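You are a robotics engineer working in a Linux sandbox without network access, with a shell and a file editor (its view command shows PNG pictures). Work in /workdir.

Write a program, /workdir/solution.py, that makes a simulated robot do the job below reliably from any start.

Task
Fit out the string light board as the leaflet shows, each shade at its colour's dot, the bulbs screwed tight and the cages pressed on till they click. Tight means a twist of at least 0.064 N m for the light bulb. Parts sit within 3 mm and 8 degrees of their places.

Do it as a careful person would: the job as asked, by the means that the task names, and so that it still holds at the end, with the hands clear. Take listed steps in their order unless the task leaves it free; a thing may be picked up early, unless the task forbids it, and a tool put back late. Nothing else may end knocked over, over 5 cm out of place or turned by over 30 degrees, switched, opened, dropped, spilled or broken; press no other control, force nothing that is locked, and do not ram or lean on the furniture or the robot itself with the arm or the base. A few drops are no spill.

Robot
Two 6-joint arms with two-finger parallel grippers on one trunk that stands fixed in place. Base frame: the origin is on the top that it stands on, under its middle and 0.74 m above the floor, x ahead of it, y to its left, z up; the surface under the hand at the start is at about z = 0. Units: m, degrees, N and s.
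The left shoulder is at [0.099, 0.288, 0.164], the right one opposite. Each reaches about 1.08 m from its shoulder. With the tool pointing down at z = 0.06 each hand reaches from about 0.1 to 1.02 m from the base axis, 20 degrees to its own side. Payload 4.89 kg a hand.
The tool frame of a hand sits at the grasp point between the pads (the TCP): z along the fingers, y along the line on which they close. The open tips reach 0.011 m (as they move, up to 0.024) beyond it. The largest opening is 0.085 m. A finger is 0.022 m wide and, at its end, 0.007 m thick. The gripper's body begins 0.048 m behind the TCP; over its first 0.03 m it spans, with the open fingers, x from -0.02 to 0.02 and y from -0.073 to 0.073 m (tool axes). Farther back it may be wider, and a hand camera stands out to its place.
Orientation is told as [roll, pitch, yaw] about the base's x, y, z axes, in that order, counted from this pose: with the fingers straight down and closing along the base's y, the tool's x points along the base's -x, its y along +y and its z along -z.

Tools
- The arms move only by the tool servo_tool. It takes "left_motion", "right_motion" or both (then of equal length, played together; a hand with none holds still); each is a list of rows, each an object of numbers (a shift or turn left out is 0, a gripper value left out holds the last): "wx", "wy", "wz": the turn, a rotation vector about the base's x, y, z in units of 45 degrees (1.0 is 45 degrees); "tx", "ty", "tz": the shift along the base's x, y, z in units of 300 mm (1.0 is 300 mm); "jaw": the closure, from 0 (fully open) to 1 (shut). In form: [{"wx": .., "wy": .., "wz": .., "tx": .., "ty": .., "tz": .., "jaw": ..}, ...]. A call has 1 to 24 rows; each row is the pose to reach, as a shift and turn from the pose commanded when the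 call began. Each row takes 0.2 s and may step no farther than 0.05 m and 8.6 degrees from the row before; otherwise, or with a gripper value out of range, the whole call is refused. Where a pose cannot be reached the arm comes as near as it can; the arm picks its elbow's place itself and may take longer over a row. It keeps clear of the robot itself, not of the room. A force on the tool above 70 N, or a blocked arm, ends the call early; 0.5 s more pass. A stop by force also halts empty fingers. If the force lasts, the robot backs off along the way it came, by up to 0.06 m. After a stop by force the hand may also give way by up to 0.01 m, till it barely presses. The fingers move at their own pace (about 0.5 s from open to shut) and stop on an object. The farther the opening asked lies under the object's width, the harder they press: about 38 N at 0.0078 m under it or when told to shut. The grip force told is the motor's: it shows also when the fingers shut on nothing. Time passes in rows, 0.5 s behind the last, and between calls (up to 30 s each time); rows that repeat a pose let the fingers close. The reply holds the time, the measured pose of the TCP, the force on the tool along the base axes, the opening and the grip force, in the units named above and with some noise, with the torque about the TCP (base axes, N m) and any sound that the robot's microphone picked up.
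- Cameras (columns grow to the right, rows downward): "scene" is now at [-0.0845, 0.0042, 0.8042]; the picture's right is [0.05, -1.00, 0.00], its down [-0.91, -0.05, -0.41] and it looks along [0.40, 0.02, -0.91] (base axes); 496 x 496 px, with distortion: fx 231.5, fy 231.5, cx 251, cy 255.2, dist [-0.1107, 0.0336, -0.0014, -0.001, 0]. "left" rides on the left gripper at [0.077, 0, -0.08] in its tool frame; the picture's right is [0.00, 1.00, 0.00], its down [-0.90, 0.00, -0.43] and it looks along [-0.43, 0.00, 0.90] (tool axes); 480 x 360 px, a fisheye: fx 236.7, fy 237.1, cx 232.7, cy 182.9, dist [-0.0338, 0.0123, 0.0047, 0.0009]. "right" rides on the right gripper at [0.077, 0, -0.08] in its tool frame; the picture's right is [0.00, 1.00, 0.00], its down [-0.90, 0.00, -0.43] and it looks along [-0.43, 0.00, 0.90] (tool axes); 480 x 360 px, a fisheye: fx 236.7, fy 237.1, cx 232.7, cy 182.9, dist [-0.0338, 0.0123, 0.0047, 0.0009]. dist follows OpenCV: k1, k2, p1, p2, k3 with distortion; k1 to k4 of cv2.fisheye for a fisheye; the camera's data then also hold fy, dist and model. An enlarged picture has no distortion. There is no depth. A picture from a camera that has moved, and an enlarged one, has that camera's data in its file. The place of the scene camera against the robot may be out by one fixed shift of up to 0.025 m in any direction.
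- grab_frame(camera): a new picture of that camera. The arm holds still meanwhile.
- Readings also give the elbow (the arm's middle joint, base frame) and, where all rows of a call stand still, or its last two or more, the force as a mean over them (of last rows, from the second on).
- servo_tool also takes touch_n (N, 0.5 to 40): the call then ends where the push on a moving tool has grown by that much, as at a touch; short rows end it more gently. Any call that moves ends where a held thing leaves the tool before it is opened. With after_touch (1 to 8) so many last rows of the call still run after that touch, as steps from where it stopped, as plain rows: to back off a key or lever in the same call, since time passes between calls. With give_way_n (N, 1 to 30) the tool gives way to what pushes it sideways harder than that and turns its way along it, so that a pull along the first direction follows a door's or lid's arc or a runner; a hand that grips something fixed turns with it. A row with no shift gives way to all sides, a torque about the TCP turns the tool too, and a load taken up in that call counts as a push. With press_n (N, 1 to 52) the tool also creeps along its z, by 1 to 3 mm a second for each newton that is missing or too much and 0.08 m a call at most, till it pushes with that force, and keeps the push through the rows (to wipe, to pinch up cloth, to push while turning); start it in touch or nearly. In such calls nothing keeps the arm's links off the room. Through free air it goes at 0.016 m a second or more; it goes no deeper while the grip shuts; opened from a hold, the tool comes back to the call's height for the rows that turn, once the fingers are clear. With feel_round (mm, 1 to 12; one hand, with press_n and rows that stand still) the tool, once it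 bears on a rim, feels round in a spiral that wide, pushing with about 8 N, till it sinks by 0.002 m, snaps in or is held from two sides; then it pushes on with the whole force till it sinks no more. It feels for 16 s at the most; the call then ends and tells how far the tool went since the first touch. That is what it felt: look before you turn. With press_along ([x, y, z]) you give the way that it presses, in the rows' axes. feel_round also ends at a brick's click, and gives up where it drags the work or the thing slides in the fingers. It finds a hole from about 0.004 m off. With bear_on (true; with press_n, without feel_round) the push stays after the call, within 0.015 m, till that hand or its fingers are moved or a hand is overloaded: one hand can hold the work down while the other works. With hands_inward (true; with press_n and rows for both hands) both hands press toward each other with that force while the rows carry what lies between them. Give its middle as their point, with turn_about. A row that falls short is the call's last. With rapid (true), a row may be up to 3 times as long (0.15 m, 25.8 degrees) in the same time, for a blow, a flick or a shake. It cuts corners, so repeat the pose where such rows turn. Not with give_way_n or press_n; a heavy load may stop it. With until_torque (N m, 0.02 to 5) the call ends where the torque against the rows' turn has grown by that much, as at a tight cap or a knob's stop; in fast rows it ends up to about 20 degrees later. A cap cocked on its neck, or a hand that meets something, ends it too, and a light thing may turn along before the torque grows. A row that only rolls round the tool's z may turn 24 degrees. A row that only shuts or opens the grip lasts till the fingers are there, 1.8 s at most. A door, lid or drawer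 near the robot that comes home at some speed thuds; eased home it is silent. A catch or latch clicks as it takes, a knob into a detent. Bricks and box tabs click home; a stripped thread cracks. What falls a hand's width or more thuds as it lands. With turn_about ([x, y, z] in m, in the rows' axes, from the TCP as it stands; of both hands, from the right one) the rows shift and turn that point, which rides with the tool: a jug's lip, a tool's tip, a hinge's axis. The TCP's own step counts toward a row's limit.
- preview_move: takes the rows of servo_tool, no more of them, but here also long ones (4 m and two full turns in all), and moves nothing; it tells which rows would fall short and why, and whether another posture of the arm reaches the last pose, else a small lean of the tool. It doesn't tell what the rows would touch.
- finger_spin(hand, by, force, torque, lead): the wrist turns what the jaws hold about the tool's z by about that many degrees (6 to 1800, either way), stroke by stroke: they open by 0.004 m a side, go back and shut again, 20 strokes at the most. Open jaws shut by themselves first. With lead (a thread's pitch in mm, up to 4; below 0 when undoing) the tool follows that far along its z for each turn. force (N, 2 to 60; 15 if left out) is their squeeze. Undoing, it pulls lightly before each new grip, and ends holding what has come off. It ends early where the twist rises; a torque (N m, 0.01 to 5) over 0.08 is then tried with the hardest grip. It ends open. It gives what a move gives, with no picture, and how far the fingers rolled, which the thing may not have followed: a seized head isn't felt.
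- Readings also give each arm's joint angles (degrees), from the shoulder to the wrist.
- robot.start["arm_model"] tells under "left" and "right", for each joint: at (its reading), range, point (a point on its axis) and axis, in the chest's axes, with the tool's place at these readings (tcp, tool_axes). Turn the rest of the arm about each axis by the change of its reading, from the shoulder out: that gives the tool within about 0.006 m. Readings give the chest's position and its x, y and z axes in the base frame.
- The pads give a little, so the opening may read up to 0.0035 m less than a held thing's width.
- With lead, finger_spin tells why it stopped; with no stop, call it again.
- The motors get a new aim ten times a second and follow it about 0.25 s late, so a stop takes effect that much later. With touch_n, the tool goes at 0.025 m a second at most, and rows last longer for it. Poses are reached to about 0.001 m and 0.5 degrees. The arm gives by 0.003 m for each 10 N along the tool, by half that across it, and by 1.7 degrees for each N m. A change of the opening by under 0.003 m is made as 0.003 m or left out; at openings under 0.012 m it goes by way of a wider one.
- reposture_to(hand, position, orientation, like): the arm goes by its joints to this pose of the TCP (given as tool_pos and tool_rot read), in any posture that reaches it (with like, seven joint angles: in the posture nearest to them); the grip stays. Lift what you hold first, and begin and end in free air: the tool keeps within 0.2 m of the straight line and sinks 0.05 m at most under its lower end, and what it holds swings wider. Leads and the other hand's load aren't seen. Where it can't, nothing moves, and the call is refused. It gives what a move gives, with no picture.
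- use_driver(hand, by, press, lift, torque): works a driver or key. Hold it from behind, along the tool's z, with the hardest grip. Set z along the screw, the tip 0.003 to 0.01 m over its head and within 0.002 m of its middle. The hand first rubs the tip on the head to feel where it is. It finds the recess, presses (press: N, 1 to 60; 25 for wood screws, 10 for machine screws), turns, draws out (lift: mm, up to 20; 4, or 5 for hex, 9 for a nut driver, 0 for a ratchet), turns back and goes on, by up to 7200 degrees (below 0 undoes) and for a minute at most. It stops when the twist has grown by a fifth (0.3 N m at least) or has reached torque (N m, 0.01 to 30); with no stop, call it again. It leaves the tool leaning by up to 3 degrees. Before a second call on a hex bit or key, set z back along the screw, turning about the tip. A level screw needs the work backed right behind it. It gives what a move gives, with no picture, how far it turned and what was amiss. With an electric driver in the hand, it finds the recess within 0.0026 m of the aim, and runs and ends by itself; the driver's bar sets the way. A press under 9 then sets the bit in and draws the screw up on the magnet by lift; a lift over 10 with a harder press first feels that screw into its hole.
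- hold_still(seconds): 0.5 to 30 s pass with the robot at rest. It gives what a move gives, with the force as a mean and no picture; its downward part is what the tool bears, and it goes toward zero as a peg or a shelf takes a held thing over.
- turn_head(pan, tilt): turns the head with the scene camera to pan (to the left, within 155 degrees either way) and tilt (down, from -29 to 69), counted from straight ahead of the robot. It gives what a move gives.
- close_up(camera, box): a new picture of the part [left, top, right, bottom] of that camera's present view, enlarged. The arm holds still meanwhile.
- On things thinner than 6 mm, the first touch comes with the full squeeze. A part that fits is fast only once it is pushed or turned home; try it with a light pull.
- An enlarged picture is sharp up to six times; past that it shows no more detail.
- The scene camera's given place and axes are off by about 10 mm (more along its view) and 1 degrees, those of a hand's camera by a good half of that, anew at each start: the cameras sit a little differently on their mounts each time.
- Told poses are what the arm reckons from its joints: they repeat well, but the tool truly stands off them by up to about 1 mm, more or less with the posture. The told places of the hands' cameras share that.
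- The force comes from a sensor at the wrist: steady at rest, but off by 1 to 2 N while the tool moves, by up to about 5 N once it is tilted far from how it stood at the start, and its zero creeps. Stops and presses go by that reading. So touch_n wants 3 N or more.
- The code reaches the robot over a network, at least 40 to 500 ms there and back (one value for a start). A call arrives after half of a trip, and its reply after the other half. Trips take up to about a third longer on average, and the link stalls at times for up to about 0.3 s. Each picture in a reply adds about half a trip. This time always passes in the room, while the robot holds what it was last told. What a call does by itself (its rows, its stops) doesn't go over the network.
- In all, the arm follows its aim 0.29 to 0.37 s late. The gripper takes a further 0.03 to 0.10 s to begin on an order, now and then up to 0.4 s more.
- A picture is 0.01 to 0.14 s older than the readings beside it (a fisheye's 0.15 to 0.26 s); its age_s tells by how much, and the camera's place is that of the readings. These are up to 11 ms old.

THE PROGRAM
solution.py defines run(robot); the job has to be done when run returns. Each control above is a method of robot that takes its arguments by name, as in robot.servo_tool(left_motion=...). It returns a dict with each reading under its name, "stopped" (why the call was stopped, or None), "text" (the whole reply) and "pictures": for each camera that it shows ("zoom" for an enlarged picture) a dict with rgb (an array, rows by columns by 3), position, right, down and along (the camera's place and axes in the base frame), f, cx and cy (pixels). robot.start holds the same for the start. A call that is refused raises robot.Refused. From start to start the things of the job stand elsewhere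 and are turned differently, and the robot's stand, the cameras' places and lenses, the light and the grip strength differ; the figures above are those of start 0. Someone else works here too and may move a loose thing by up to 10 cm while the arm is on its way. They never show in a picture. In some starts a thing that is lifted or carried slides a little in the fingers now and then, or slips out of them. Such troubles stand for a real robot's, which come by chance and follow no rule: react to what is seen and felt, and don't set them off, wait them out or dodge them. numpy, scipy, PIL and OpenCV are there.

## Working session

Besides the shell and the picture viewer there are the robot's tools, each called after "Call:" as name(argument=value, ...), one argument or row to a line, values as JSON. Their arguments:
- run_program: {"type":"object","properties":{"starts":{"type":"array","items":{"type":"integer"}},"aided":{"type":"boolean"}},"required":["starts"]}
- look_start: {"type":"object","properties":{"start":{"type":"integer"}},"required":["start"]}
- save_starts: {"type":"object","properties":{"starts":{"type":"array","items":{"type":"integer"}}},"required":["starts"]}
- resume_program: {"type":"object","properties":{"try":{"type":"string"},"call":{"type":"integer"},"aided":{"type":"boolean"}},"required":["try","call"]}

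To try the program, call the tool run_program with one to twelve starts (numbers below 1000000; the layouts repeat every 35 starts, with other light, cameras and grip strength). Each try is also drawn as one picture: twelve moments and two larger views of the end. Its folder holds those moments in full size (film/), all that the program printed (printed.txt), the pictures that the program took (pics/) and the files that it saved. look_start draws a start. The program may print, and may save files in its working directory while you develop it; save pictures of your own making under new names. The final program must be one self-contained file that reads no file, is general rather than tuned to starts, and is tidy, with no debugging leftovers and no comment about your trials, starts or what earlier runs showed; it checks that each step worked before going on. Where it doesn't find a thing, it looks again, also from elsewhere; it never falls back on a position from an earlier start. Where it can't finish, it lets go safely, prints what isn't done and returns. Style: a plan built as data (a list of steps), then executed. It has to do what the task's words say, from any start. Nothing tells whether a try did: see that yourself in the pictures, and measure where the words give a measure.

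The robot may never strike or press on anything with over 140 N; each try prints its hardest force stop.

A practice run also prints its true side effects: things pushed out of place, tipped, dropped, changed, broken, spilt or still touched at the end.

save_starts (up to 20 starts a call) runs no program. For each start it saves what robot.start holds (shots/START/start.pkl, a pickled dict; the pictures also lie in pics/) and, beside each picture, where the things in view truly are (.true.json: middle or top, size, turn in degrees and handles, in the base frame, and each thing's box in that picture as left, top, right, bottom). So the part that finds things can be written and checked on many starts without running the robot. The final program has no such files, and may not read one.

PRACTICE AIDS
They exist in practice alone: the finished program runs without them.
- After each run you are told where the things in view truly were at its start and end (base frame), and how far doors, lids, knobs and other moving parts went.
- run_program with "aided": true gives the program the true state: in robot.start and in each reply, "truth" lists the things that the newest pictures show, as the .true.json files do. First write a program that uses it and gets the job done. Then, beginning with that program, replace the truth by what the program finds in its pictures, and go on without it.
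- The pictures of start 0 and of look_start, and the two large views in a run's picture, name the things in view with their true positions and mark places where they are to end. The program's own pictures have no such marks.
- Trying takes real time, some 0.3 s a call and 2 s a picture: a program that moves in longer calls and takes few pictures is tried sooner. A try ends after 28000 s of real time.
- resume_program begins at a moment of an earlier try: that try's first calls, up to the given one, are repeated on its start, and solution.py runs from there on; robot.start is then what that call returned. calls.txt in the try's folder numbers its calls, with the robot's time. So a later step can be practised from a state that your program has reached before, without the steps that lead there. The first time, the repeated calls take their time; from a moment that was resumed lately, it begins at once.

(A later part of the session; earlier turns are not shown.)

Call:
run_program(
  starts=[0,1,2,3,4,5,6,7,8,9,10,11],
  aided=true,
)

```text
start 0: the program ran to its end; ended at 92 s after 148 calls; force stops 0; side effects: none; picture: runs/010_start0/film.png
truly, at the start (base frame, m): light board middle [0.338, 0.057, 0.031], turned -91.0 degrees; sealing ring middle [0.199, 0.174, 0.004], turned -112.0 degrees; red shade middle [0.198, -0.208, 0.009], turned -7.0 degrees; sealing ring middle [0.103, 0.125, 0.004], turned 17.0 degrees; yellow shade middle [0.142, 0.256, 0.009], turned 106.0 degrees; sealing ring middle [0.233, 0.102, 0.004], turned -74.0 degrees; green shade middle [0.203, 0.369, 0.009], turned 36.0 degrees; sealing ring middle [0.103, 0.061, 0.004], turned -142.0 degrees; blue shade middle [0.218, -0.053, 0.009], turned 46.0 degrees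; sealing ring middle [0.14, -0.003, 0.004], turned -78.0 degrees; pink shade middle [0.292, 0.47, 0.009], turned -51.0 degrees; light bulb middle [0.441, 0.149, 0.044], turned -92.0 degrees; bulb cage middle [0.315, 0.335, 0.038], turned -90.0 degrees; light bulb middle [0.439, 0.091, 0.044], turned -92.0 degrees; bulb cage middle [0.457, 0.383, 0.025], turned 37.0 degrees; light bulb middle [0.437, 0.033, 0.044], turned -92.0 degrees
truly, at the end (base frame, m): light board middle [0.338, 0.057, 0.031], turned -91.0 degrees; sealing ring middle [0.199, 0.174, 0.004], turned -112.0 degrees; red shade middle [0.198, -0.208, 0.009], turned -7.0 degrees; sealing ring middle [0.103, 0.125, 0.004], turned 17.0 degrees; yellow shade middle [0.142, 0.256, 0.009], turned 106.0 degrees; sealing ring middle [0.233, 0.102, 0.004], turned -74.0 degrees; green shade middle [0.203, 0.369, 0.009], turned 36.0 degrees; sealing ring middle [0.103, 0.061, 0.004], turned -142.0 degrees; blue shade middle [0.218, -0.053, 0.009], turned 46.0 degrees; sealing ring middle [0.14, -0.003, 0.004], turned -78.0 degrees; pink shade middle [0.292, 0.47, 0.009], turned -51.0 degrees; light bulb middle [0.441, 0.149, 0.044], turned -92.0 degrees; bulb cage middle [0.315, 0.335, 0.038], turned -90.0 degrees; light bulb middle [0.439, 0.091, 0.044], turned -92.0 degrees; bulb cage middle [0.457, 0.383, 0.025], turned 37.0 degrees; light bulb middle [0.437, 0.033, 0.044], turned -92.0 degrees

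start 1: the program ran to its end; ended at 127 s after 148 calls; force stops 0; side effects: none; picture: runs/010_start1/film.png
truly, at the start (base frame, m): light board middle [0.375, -0.157, 0.031], turned -89.0 degrees; sealing ring middle [0.271, -0.066, 0.004], turned -95.0 degrees; red shade middle [0.143, -0.534, 0.009], turned 86.0 degrees; sealing ring middle [0.162, -0.082, 0.004], turned 128.0 degrees; yellow shade middle [0.266, 0.043, 0.009], turned -117.0 degrees; sealing ring middle [0.173, -0.166, 0.004], turned -174.0 degrees; green shade middle [0.223, 0.162, 0.009], turned -87.0 degrees; sealing ring middle [0.242, -0.175, 0.004], turned -169.0 degrees; blue shade middle [0.265, -0.427, 0.009], turned -69.0 degrees; sealing ring middle [0.284, -0.265, 0.004], turned -96.0 degrees; pink shade middle [0.292, 0.293, 0.009], turned -5.0 degrees; light bulb middle [0.491, -0.052, 0.044], turned -89.0 degrees; bulb cage middle [0.342, 0.151, 0.025], turned 140.0 degrees; light bulb middle [0.492, -0.11, 0.044], turned -89.0 degrees; bulb cage middle [0.461, 0.165, 0.025], turned -46.0 degrees; light bulb middle [0.492, -0.168, 0.044], turned -89.0 degrees
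truly, at the end (base frame, m): light board middle [0.375, -0.157, 0.031], turned -89.0 degrees; sealing ring middle [0.271, -0.066, 0.004], turned -95.0 degrees; red shade middle [0.143, -0.534, 0.009], turned 86.0 degrees; sealing ring middle [0.162, -0.082, 0.004], turned 128.0 degrees; yellow shade middle [0.266, 0.043, 0.009], turned -117.0 degrees; sealing ring middle [0.173, -0.166, 0.004], turned -174.0 degrees; green shade middle [0.223, 0.162, 0.009], turned -87.0 degrees; sealing ring middle [0.242, -0.175, 0.004], turned -169.0 degrees; blue shade middle [0.265, -0.427, 0.009], turned -69.0 degrees; sealing ring middle [0.284, -0.265, 0.004], turned -96.0 degrees; pink shade middle [0.292, 0.293, 0.009], turned -5.0 degrees; light bulb middle [0.491, -0.052, 0.044], turned -89.0 degrees; bulb cage middle [0.342, 0.151, 0.025], turned 140.0 degrees; light bulb middle [0.492, -0.11, 0.044], turned -89.0 degrees; bulb cage middle [0.461, 0.165, 0.025], turned -46.0 degrees; light bulb middle [0.492, -0.168, 0.044], turned -89.0 degrees

start 2: the program ran to its end; ended at 123 s after 148 calls; force stops 0; side effects: none; picture: runs/010_start2/film.png
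truly, at the start (base frame, m): light board middle [0.37, -0.07, 0.031], turned -90.0 degrees; sealing ring middle [0.103, -0.017, 0.004], turned -71.0 degrees; red shade middle [0.23, -0.425, 0.009], turned 158.0 degrees; sealing ring middle [0.194, -0.031, 0.004], turned -128.0 degrees; yellow shade middle [0.207, 0.159, 0.009], turned 95.0 degrees; sealing ring middle [0.27, -0.033, 0.004], turned 141.0 degrees; green shade middle [0.254, 0.236, 0.009], turned -87.0 degrees; sealing ring middle [0.274, -0.13, 0.004], turned 16.0 degrees; blue shade middle [0.24, -0.275, 0.009], turned -110.0 degrees; sealing ring middle [0.182, -0.118, 0.004], turned -82.0 degrees; pink shade middle [0.128, 0.266, 0.009], turned -111.0 degrees; light bulb middle [0.469, 0.101, 0.019], turned 158.0 degrees; bulb cage middle [0.365, 0.235, 0.038], turned -90.0 degrees; light bulb middle [0.468, -0.029, 0.044], turned -89.0 degrees; bulb cage middle [0.343, 0.301, 0.025], turned 176.0 degrees; light bulb middle [0.469, -0.087, 0.044], turned -89.0 degrees
truly, at the end (base frame, m): light board middle [0.37, -0.07, 0.031], turned -90.0 degrees; sealing ring middle [0.103, -0.017, 0.004], turned -71.0 degrees; red shade middle [0.23, -0.425, 0.009], turned 158.0 degrees; sealing ring middle [0.194, -0.031, 0.004], turned -128.0 degrees; yellow shade middle [0.207, 0.159, 0.009], turned 95.0 degrees; sealing ring middle [0.27, -0.033, 0.004], turned 141.0 degrees; green shade middle [0.254, 0.236, 0.009], turned -87.0 degrees; sealing ring middle [0.274, -0.13, 0.004], turned 16.0 degrees; blue shade middle [0.24, -0.275, 0.009], turned -110.0 degrees; sealing ring middle [0.182, -0.118, 0.004], turned -82.0 degrees; pink shade middle [0.128, 0.266, 0.009], turned -111.0 degrees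; light bulb middle [0.469, 0.101, 0.019], turned 158.0 degrees; bulb cage middle [0.365, 0.235, 0.038], turned -90.0 degrees; light bulb middle [0.468, -0.029, 0.044], turned -89.0 degrees; bulb cage middle [0.343, 0.301, 0.025], turned 176.0 degrees; light bulb middle [0.469, -0.087, 0.044], turned -89.0 degrees

start 3: the program ran to its end; ended at 111 s after 140 calls; force stops 0; side effects: none; picture: runs/010_start3/film.png
truly, at the start (base frame, m): light board middle [0.37, -0.12, 0.031], turned -90.0 degrees; sealing ring middle [0.185, -0.032, 0.004], turned -70.0 degrees; red shade middle [0.198, -0.502, 0.009], turned 47.0 degrees; sealing ring middle [0.282, 0.014, 0.004], turned 34.0 degrees; yellow shade middle [0.1, 0.035, 0.009], turned -104.0 degrees; sealing ring middle [0.208, -0.141, 0.004], turned -84.0 degrees; green shade middle [0.26, 0.181, 0.009], turned -79.0 degrees; sealing ring middle [0.127, -0.14, 0.004], turned -153.0 degrees; sealing ring middle [0.285, -0.303, 0.004], turned -63.0 degrees; pink shade middle [0.236, 0.301, 0.009], turned 134.0 degrees; light bulb middle [0.458, -0.074, 0.044], turned -84.0 degrees; bulb cage middle [0.373, 0.177, 0.025], turned -124.0 degrees; light bulb middle [0.464, -0.132, 0.044], turned -84.0 degrees; bulb cage middle [0.497, 0.291, 0.025], turned -11.0 degrees; light bulb middle [0.47, -0.189, 0.044], turned -84.0 degrees; bulb cage middle [0.458, 0.095, 0.025], turned 167.0 degrees
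truly, at the end (base frame, m): light board middle [0.37, -0.12, 0.031], turned -90.0 degrees; sealing ring middle [0.185, -0.032, 0.004], turned -70.0 degrees; red shade middle [0.198, -0.502, 0.009], turned 47.0 degrees; sealing ring middle [0.282, 0.014, 0.004], turned 34.0 degrees; yellow shade middle [0.1, 0.035, 0.009], turned -104.0 degrees; sealing ring middle [0.208, -0.141, 0.004], turned -84.0 degrees; green shade middle [0.26, 0.181, 0.009], turned -79.0 degrees; sealing ring middle [0.127, -0.14, 0.004], turned -153.0 degrees; blue shade middle [0.139, -0.299, 0.009], turned 11.0 degrees; sealing ring middle [0.285, -0.303, 0.004], turned -63.0 degrees; pink shade middle [0.236, 0.301, 0.009], turned 134.0 degrees; light bulb middle [0.458, -0.074, 0.044], turned -84.0 degrees; bulb cage middle [0.373, 0.177, 0.025], turned -124.0 degrees; light bulb middle [0.464, -0.132, 0.044], turned -84.0 degrees; bulb cage middle [0.497, 0.291, 0.025], turned -11.0 degrees; light bulb middle [0.47, -0.189, 0.044], turned -84.0 degrees

start 4: the program ran to its end; ended at 88 s after 140 calls; force stops 0; side effects: none; picture: runs/010_start4/film.png
truly, at the start (base frame, m): light board middle [0.357, -0.029, 0.031], turned -91.0 degrees; sealing ring middle [0.099, 0.047, 0.004], turned -99.0 degrees; red shade middle [0.188, -0.369, 0.009], turned 14.0 degrees; sealing ring middle [0.17, 0.075, 0.004], turned -164.0 degrees; yellow shade middle [0.207, 0.198, 0.009], turned -153.0 degrees; sealing ring middle [0.272, 0.089, 0.004], turned -106.0 degrees; green shade middle [0.207, 0.325, 0.009], turned 169.0 degrees; sealing ring middle [0.259, 0.007, 0.004], turned 170.0 degrees; blue shade middle [0.228, -0.234, 0.009], turned 171.0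 degrees; sealing ring middle [0.258, -0.054, 0.004], turned -167.0 degrees; pink shade middle [0.385, 0.401, 0.009], turned -35.0 degrees; light bulb middle [0.475, 0.152, 0.044], turned -88.0 degrees; bulb cage middle [0.325, 0.279, 0.025], turned 132.0 degrees; light bulb middle [0.477, 0.094, 0.044], turned -88.0 degrees; bulb cage middle [0.548, 0.361, 0.025], turned 133.0 degrees; light bulb middle [0.479, 0.036, 0.044], turned -88.0 degrees
truly, at the end (base frame, m): light board middle [0.357, -0.029, 0.031], turned -91.0 degrees; sealing ring middle [0.099, 0.047, 0.004], turned -99.0 degrees; red shade middle [0.188, -0.369, 0.009], turned 14.0 degrees; sealing ring middle [0.17, 0.075, 0.004], turned -164.0 degrees; yellow shade middle [0.207, 0.198, 0.009], turned -153.0 degrees; sealing ring middle [0.272, 0.089, 0.004], turned -106.0 degrees; green shade middle [0.207, 0.325, 0.009], turned 169.0 degrees; sealing ring middle [0.259, 0.007, 0.004], turned 170.0 degrees; blue shade middle [0.228, -0.234, 0.009], turned 171.0 degrees; sealing ring middle [0.258, -0.054, 0.004], turned -167.0 degrees; pink shade middle [0.385, 0.401, 0.009], turned -35.0 degrees; light bulb middle [0.475, 0.152, 0.044], turned -88.0 degrees; bulb cage middle [0.325, 0.279, 0.025], turned 132.0 degrees; light bulb middle [0.477, 0.094, 0.044], turned -88.0 degrees; bulb cage middle [0.548, 0.361, 0.025], turned 133.0 degrees; light bulb middle [0.479, 0.036, 0.044], turned -88.0 degrees

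start 5: the program ran to its end; ended at 79 s after 140 calls; force stops 0; side effects: none; picture: runs/010_start5/film.png
truly, at the start (base frame, m): light board middle [0.384, -0.1, 0.031], turned -88.0 degrees; sealing ring middle [0.189, 0.097, 0.004], turned 120.0 degrees; red shade middle [0.295, -0.454, 0.009], turned -126.0 degrees; sealing ring middle [0.115, -0.099, 0.004], turned -109.0 degrees; yellow shade middle [0.273, 0.064, 0.009], turned -50.0 degrees; sealing ring middle [0.288, -0.041, 0.004], turned -7.0 degrees; green shade middle [0.177, 0.26, 0.009], turned 174.0 degrees; sealing ring middle [0.29, -0.14, 0.004], turned 98.0 degrees; blue shade middle [0.145, -0.246, 0.009], turned 44.0 degrees; sealing ring middle [0.178, -0.129, 0.004], turned -83.0 degrees; pink shade middle [0.321, 0.363, 0.009], turned 43.0 degrees; light bulb middle [0.482, 0.099, 0.044], turned -91.0 degrees; bulb cage middle [0.373, 0.239, 0.025], turned -24.0 degrees; light bulb middle [0.481, 0.041, 0.044], turned -91.0 degrees; bulb cage middle [0.444, 0.361, 0.038], turned -108.0 degrees; light bulb middle [0.48, -0.017, 0.044], turned -91.0 degrees
truly, at the end (base frame, m): light board middle [0.384, -0.1, 0.031], turned -88.0 degrees; sealing ring middle [0.189, 0.097, 0.004], turned 120.0 degrees; red shade middle [0.295, -0.454, 0.009], turned -126.0 degrees; sealing ring middle [0.115, -0.099, 0.004], turned -109.0 degrees; yellow shade middle [0.273, 0.064, 0.009], turned -50.0 degrees; sealing ring middle [0.288, -0.041, 0.004], turned -7.0 degrees; green shade middle [0.177, 0.26, 0.009], turned 174.0 degrees; sealing ring middle [0.29, -0.14, 0.004], turned 98.0 degrees; blue shade middle [0.145, -0.246, 0.009], turned 44.0 degrees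; sealing ring middle [0.178, -0.129, 0.004], turned -83.0 degrees; pink shade middle [0.321, 0.363, 0.009], turned 43.0 degrees; light bulb middle [0.482, 0.099, 0.044], turned -91.0 degrees; bulb cage middle [0.373, 0.239, 0.025], turned -24.0 degrees; light bulb middle [0.481, 0.041, 0.044], turned -91.0 degrees; bulb cage middle [0.444, 0.361, 0.038], turned -108.0 degrees; light bulb middle [0.48, -0.017, 0.044], turned -91.0 degrees

start 6: the program ran to its end; ended at 74 s after 140 calls; force stops 0; side effects: none; picture: runs/010_start6/film.png
truly, at the start (base frame, m): light board middle [0.37, 0.03, 0.031], turned -90.0 degrees; sealing ring middle [0.144, 0.12, 0.004], turned 145.0 degrees; red shade middle [0.241, -0.289, 0.009], turned 27.0 degrees; sealing ring middle [0.253, 0.069, 0.004], turned 103.0 degrees; yellow shade middle [0.148, 0.213, 0.009], turned 153.0 degrees; sealing ring middle [0.164, -0.001, 0.004], turned -88.0 degrees; green shade middle [0.228, 0.328, 0.009], turned -85.0 degrees; sealing ring middle [0.229, -0.032, 0.004], turned -43.0 degrees; blue shade middle [0.262, -0.146, 0.009], turned 140.0 degrees; sealing ring middle [0.141, -0.131, 0.004], turned 32.0 degrees; pink shade middle [0.223, 0.454, 0.009], turned 150.0 degrees; light bulb middle [0.454, 0.2, 0.019], turned -114.0 degrees; bulb cage middle [0.372, 0.33, 0.025], turned -93.0 degrees; light bulb middle [0.427, 0.077, 0.028], turned 100.0 degrees; bulb cage middle [0.358, 0.471, 0.025], turned -118.0 degrees; light bulb middle [0.482, 0.019, 0.044], turned -91.0 degrees
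truly, at the end (base frame, m): light board middle [0.37, 0.03, 0.031], turned -90.0 degrees; sealing ring middle [0.144, 0.12, 0.004], turned 145.0 degrees; red shade middle [0.241, -0.289, 0.009], turned 27.0 degrees; sealing ring middle [0.253, 0.069, 0.004], turned 103.0 degrees; yellow shade middle [0.148, 0.213, 0.009], turned 153.0 degrees; sealing ring middle [0.164, -0.001, 0.004], turned -88.0 degrees; green shade middle [0.228, 0.328, 0.009], turned -85.0 degrees; sealing ring middle [0.229, -0.032, 0.004], turned -43.0 degrees; blue shade middle [0.262, -0.146, 0.009], turned 140.0 degrees; sealing ring middle [0.141, -0.131, 0.004], turned 32.0 degrees; pink shade middle [0.223, 0.454, 0.009], turned 150.0 degrees; light bulb middle [0.454, 0.2, 0.019], turned -114.0 degrees; bulb cage middle [0.372, 0.33, 0.025], turned -93.0 degrees; light bulb middle [0.427, 0.077, 0.028], turned 100.0 degrees; bulb cage middle [0.358, 0.471, 0.025], turned -118.0 degrees; light bulb middle [0.482, 0.019, 0.044], turned -91.0 degrees

start 7: the program ran to its end; ended at 88 s after 140 calls; force stops 0; side effects: none; picture: runs/010_start7/film.png
truly, at the start (base frame, m): light board middle [0.358, -0.074, 0.031], turned -91.0 degrees; sealing ring middle [0.14, -0.027, 0.004], turned -90.0 degrees; red shade middle [0.268, -0.42, 0.009], turned -141.0 degrees; sealing ring middle [0.208, -0.003, 0.004], turned -93.0 degrees; yellow shade middle [0.23, 0.146, 0.009], turned 175.0 degrees; sealing ring middle [0.262, -0.112, 0.004], turned -143.0 degrees; green shade middle [0.136, 0.27, 0.009], turned -78.0 degrees; sealing ring middle [0.181, -0.094, 0.004], turned 169.0 degrees; blue shade middle [0.247, -0.291, 0.009], turned 172.0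 degrees; sealing ring middle [0.231, -0.202, 0.004], turned -32.0 degrees; pink shade middle [0.201, 0.362, 0.009], turned -77.0 degrees; light bulb middle [0.449, 0.057, 0.044], turned -81.0 degrees; bulb cage middle [0.293, 0.26, 0.025], turned -40.0 degrees; light bulb middle [0.458, -0.001, 0.044], turned -81.0 degrees; bulb cage middle [0.419, 0.246, 0.025], turned 94.0 degrees; light bulb middle [0.466, -0.058, 0.044], turned -81.0 degrees
truly, at the end (base frame, m): light board middle [0.358, -0.074, 0.031], turned -91.0 degrees; sealing ring middle [0.14, -0.027, 0.004], turned -90.0 degrees; red shade middle [0.268, -0.42, 0.009], turned -141.0 degrees; sealing ring middle [0.208, -0.003, 0.004], turned -93.0 degrees; yellow shade middle [0.23, 0.146, 0.009], turned 175.0 degrees; sealing ring middle [0.262, -0.112, 0.004], turned -143.0 degrees; green shade middle [0.136, 0.27, 0.009], turned -78.0 degrees; sealing ring middle [0.181, -0.094, 0.004], turned 169.0 degrees; blue shade middle [0.247, -0.291, 0.009], turned 172.0 degrees; sealing ring middle [0.231, -0.202, 0.004], turned -32.0 degrees; pink shade middle [0.201, 0.362, 0.009], turned -77.0 degrees; light bulb middle [0.449, 0.057, 0.044], turned -81.0 degrees; bulb cage middle [0.293, 0.26, 0.025], turned -40.0 degrees; light bulb middle [0.458, -0.001, 0.044], turned -81.0 degrees; bulb cage middle [0.419, 0.246, 0.025], turned 94.0 degrees; light bulb middle [0.466, -0.058, 0.044], turned -81.0 degrees

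start 8: the program ran to its end; ended at 81 s after 140 calls; force stops 0; side effects: none; picture: runs/010_start8/film.png
truly, at the start (base frame, m): light board middle [0.369, -0.128, 0.031], turned -91.0 degrees; sealing ring middle [0.246, -0.027, 0.004], turned -57.0 degrees; red shade middle [0.26, -0.287, 0.009], turned 151.0 degrees; sealing ring middle [0.157, 0.051, 0.004], turned 144.0 degrees; yellow shade middle [0.256, 0.137, 0.009], turned -99.0 degrees; sealing ring middle [0.192, -0.106, 0.004], turned -94.0 degrees; green shade middle [0.27, 0.243, 0.009], turned 165.0 degrees; sealing ring middle [0.262, -0.205, 0.004], turned -103.0 degrees; blue shade middle [0.111, -0.243, 0.009], turned 71.0 degrees; sealing ring middle [0.17, -0.168, 0.004], turned -78.0 degrees; pink shade middle [0.149, 0.259, 0.009], turned -39.0 degrees; light bulb middle [0.469, 0.071, 0.044], turned -86.0 degrees; bulb cage middle [0.363, 0.245, 0.038], turned -95.0 degrees; light bulb middle [0.472, 0.013, 0.044], turned -86.0 degrees; bulb cage middle [0.4, 0.363, 0.025], turned -4.0 degrees; light bulb middle [0.476, -0.045, 0.044], turned -86.0 degrees
truly, at the end (base frame, m): light board middle [0.369, -0.128, 0.031], turned -91.0 degrees; sealing ring middle [0.246, -0.027, 0.004], turned -57.0 degrees; red shade middle [0.26, -0.287, 0.009], turned 151.0 degrees; sealing ring middle [0.157, 0.051, 0.004], turned 144.0 degrees; yellow shade middle [0.256, 0.137, 0.009], turned -99.0 degrees; sealing ring middle [0.192, -0.106, 0.004], turned -94.0 degrees; green shade middle [0.27, 0.243, 0.009], turned 165.0 degrees; sealing ring middle [0.262, -0.205, 0.004], turned -103.0 degrees; blue shade middle [0.111, -0.243, 0.009], turned 71.0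 degrees; sealing ring middle [0.17, -0.168, 0.004], turned -78.0 degrees; pink shade middle [0.149, 0.259, 0.009], turned -39.0 degrees; light bulb middle [0.469, 0.071, 0.044], turned -86.0 degrees; bulb cage middle [0.363, 0.245, 0.038], turned -95.0 degrees; light bulb middle [0.472, 0.013, 0.044], turned -86.0 degrees; bulb cage middle [0.4, 0.363, 0.025], turned -4.0 degrees; light bulb middle [0.476, -0.045, 0.044], turned -86.0 degrees

start 9: the program ran to its end; ended at 97 s after 140 calls; force stops 0; side effects: none; picture: runs/010_start9/film.png
truly, at the start (base frame, m): light board middle [0.37, -0.07, 0.031], turned -90.0 degrees; sealing ring middle [0.272, 0.081, 0.004], turned 171.0 degrees; red shade middle [0.224, -0.402, 0.009], turned 56.0 degrees; sealing ring middle [0.139, -0.077, 0.004], turned 154.0 degrees; yellow shade middle [0.17, 0.146, 0.009], turned -42.0 degrees; sealing ring middle [0.265, -0.063, 0.004], turned -26.0 degrees; green shade middle [0.299, 0.273, 0.009], turned 178.0 degrees; sealing ring middle [0.265, -0.137, 0.004], turned -95.0 degrees; blue shade middle [0.167, -0.273, 0.009], turned 3.0 degrees; sealing ring middle [0.275, -0.238, 0.004], turned 139.0 degrees; pink shade middle [0.131, 0.302, 0.009], turned 180.0 degrees; light bulb middle [0.47, 0.114, 0.019], turned -1.0 degrees; bulb cage middle [0.39, 0.293, 0.025], turned 45.0 degrees; light bulb middle [0.467, -0.049, 0.044], turned -90.0 degrees; bulb cage middle [0.451, 0.385, 0.025], turned 10.0 degrees; light bulb middle [0.467, -0.107, 0.044], turned -90.0 degrees
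truly, at the end (base frame, m): light board middle [0.37, -0.07, 0.031], turned -90.0 degrees; sealing ring middle [0.272, 0.081, 0.004], turned 171.0 degrees; red shade middle [0.224, -0.402, 0.009], turned 56.0 degrees; sealing ring middle [0.139, -0.077, 0.004], turned 154.0 degrees; yellow shade middle [0.17, 0.146, 0.009], turned -42.0 degrees; sealing ring middle [0.265, -0.063, 0.004], turned -26.0 degrees; green shade middle [0.299, 0.273, 0.009], turned 178.0 degrees; sealing ring middle [0.265, -0.137, 0.004], turned -95.0 degrees; blue shade middle [0.167, -0.273, 0.009], turned 3.0 degrees; sealing ring middle [0.275, -0.238, 0.004], turned 139.0 degrees; pink shade middle [0.131, 0.302, 0.009], turned 180.0 degrees; light bulb middle [0.47, 0.114, 0.019], turned -1.0 degrees; bulb cage middle [0.39, 0.293, 0.025], turned 45.0 degrees; light bulb middle [0.467, -0.049, 0.044], turned -90.0 degrees; bulb cage middle [0.451, 0.385, 0.025], turned 10.0 degrees; light bulb middle [0.467, -0.107, 0.044], turned -90.0 degrees

start 10: the program ran to its end; ended at 116 s after 140 calls; force stops 0; side effects: none; picture: runs/010_start10/film.png
truly, at the start (base frame, m): light board middle [0.328, -0.015, 0.031], turned -91.0 degrees; sealing ring middle [0.196, 0.132, 0.004], turned 175.0 degrees; red shade middle [0.215, -0.387, 0.009], turned 10.0 degrees; sealing ring middle [0.168, 0.031, 0.004], turned -63.0 degrees; yellow shade middle [0.101, 0.129, 0.009], turned 135.0 degrees; sealing ring middle [0.234, -0.025, 0.004], turned -77.0 degrees; sealing ring middle [0.136, -0.066, 0.004], turned 110.0 degrees; blue shade middle [0.167, -0.163, 0.009], turned 95.0 degrees; sealing ring middle [0.241, -0.127, 0.004], turned -91.0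 degrees; pink shade middle [0.246, 0.365, 0.009], turned -1.0 degrees; light bulb middle [0.434, 0.093, 0.044], turned -89.0 degrees; bulb cage middle [0.302, 0.28, 0.025], turned -176.0 degrees; light bulb middle [0.435, 0.035, 0.044], turned -89.0 degrees; bulb cage middle [0.369, 0.449, 0.025], turned 3.0 degrees; light bulb middle [0.436, -0.023, 0.044], turned -89.0 degrees; bulb cage middle [0.5, 0.265, 0.025], turned 158.0 degrees
truly, at the end (base frame, m): light board middle [0.328, -0.015, 0.031], turned -91.0 degrees; sealing ring middle [0.196, 0.132, 0.004], turned 175.0 degrees; red shade middle [0.215, -0.387, 0.009], turned 10.0 degrees; sealing ring middle [0.168, 0.031, 0.004], turned -63.0 degrees; yellow shade middle [0.101, 0.129, 0.009], turned 135.0 degrees; sealing ring middle [0.234, -0.025, 0.004], turned -77.0 degrees; green shade middle [0.105, 0.287, 0.009], turned 151.0 degrees; sealing ring middle [0.136, -0.066, 0.004], turned 110.0 degrees; blue shade middle [0.167, -0.163, 0.009], turned 95.0 degrees; sealing ring middle [0.241, -0.127, 0.004], turned -91.0 degrees; pink shade middle [0.246, 0.365, 0.009], turned -1.0 degrees; light bulb middle [0.434, 0.093, 0.044], turned -89.0 degrees; bulb cage middle [0.302, 0.28, 0.025], turned -176.0 degrees; light bulb middle [0.435, 0.035, 0.044], turned -89.0 degrees; bulb cage middle [0.369, 0.449, 0.025], turned 3.0 degrees; light bulb middle [0.436, -0.023, 0.044], turned -89.0 degrees

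start 11: the program ran to its end; ended at 93 s after 140 calls; force stops 0; side effects: none; picture: runs/010_start11/film.png
truly, at the start (base frame, m): light board middle [0.359, -0.043, 0.031], turned -88.0 degrees; sealing ring middle [0.106, 0.03, 0.004], turned -115.0 degrees; red shade middle [0.093, -0.265, 0.009], turned -175.0 degrees; sealing ring middle [0.18, -0.011, 0.004], turned -115.0 degrees; yellow shade middle [0.252, 0.119, 0.009], turned -95.0 degrees; sealing ring middle [0.256, 0.023, 0.004], turned -60.0 degrees; green shade middle [0.184, 0.232, 0.009], turned -136.0 degrees; sealing ring middle [0.266, -0.118, 0.004], turned 7.0 degrees; blue shade middle [0.122, -0.155, 0.009], turned 0.0 degrees; sealing ring middle [0.251, -0.245, 0.004], turned 7.0 degrees; pink shade middle [0.288, 0.351, 0.009], turned 101.0 degrees; light bulb middle [0.453, 0.039, 0.044], turned -84.0 degrees; bulb cage middle [0.314, 0.248, 0.025], turned 90.0 degrees; light bulb middle [0.459, -0.018, 0.044], turned -84.0 degrees; bulb cage middle [0.392, 0.336, 0.025], turned 107.0 degrees; light bulb middle [0.465, -0.076, 0.044], turned -84.0 degrees
truly, at the end (base frame, m): light board middle [0.359, -0.043, 0.031], turned -88.0 degrees; sealing ring middle [0.106, 0.03, 0.004], turned -115.0 degrees; red shade middle [0.093, -0.265, 0.009], turned -175.0 degrees; sealing ring middle [0.18, -0.011, 0.004], turned -115.0 degrees; yellow shade middle [0.252, 0.119, 0.009], turned -95.0 degrees; sealing ring middle [0.256, 0.023, 0.004], turned -60.0 degrees; green shade middle [0.184, 0.232, 0.009], turned -136.0 degrees; sealing ring middle [0.266, -0.118, 0.004], turned 7.0 degrees; blue shade middle [0.122, -0.155, 0.009], turned 0.0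 degrees; sealing ring middle [0.251, -0.245, 0.004], turned 7.0 degrees; pink shade middle [0.288, 0.351, 0.009], turned 101.0 degrees; light bulb middle [0.453, 0.039, 0.044], turned -84.0 degrees; bulb cage middle [0.314, 0.248, 0.025], turned 90.0 degrees; light bulb middle [0.459, -0.018, 0.044], turned -84.0 degrees; bulb cage middle [0.392, 0.336, 0.025], turned 107.0 degrees; light bulb middle [0.465, -0.076, 0.044], turned -84.0 degrees
```

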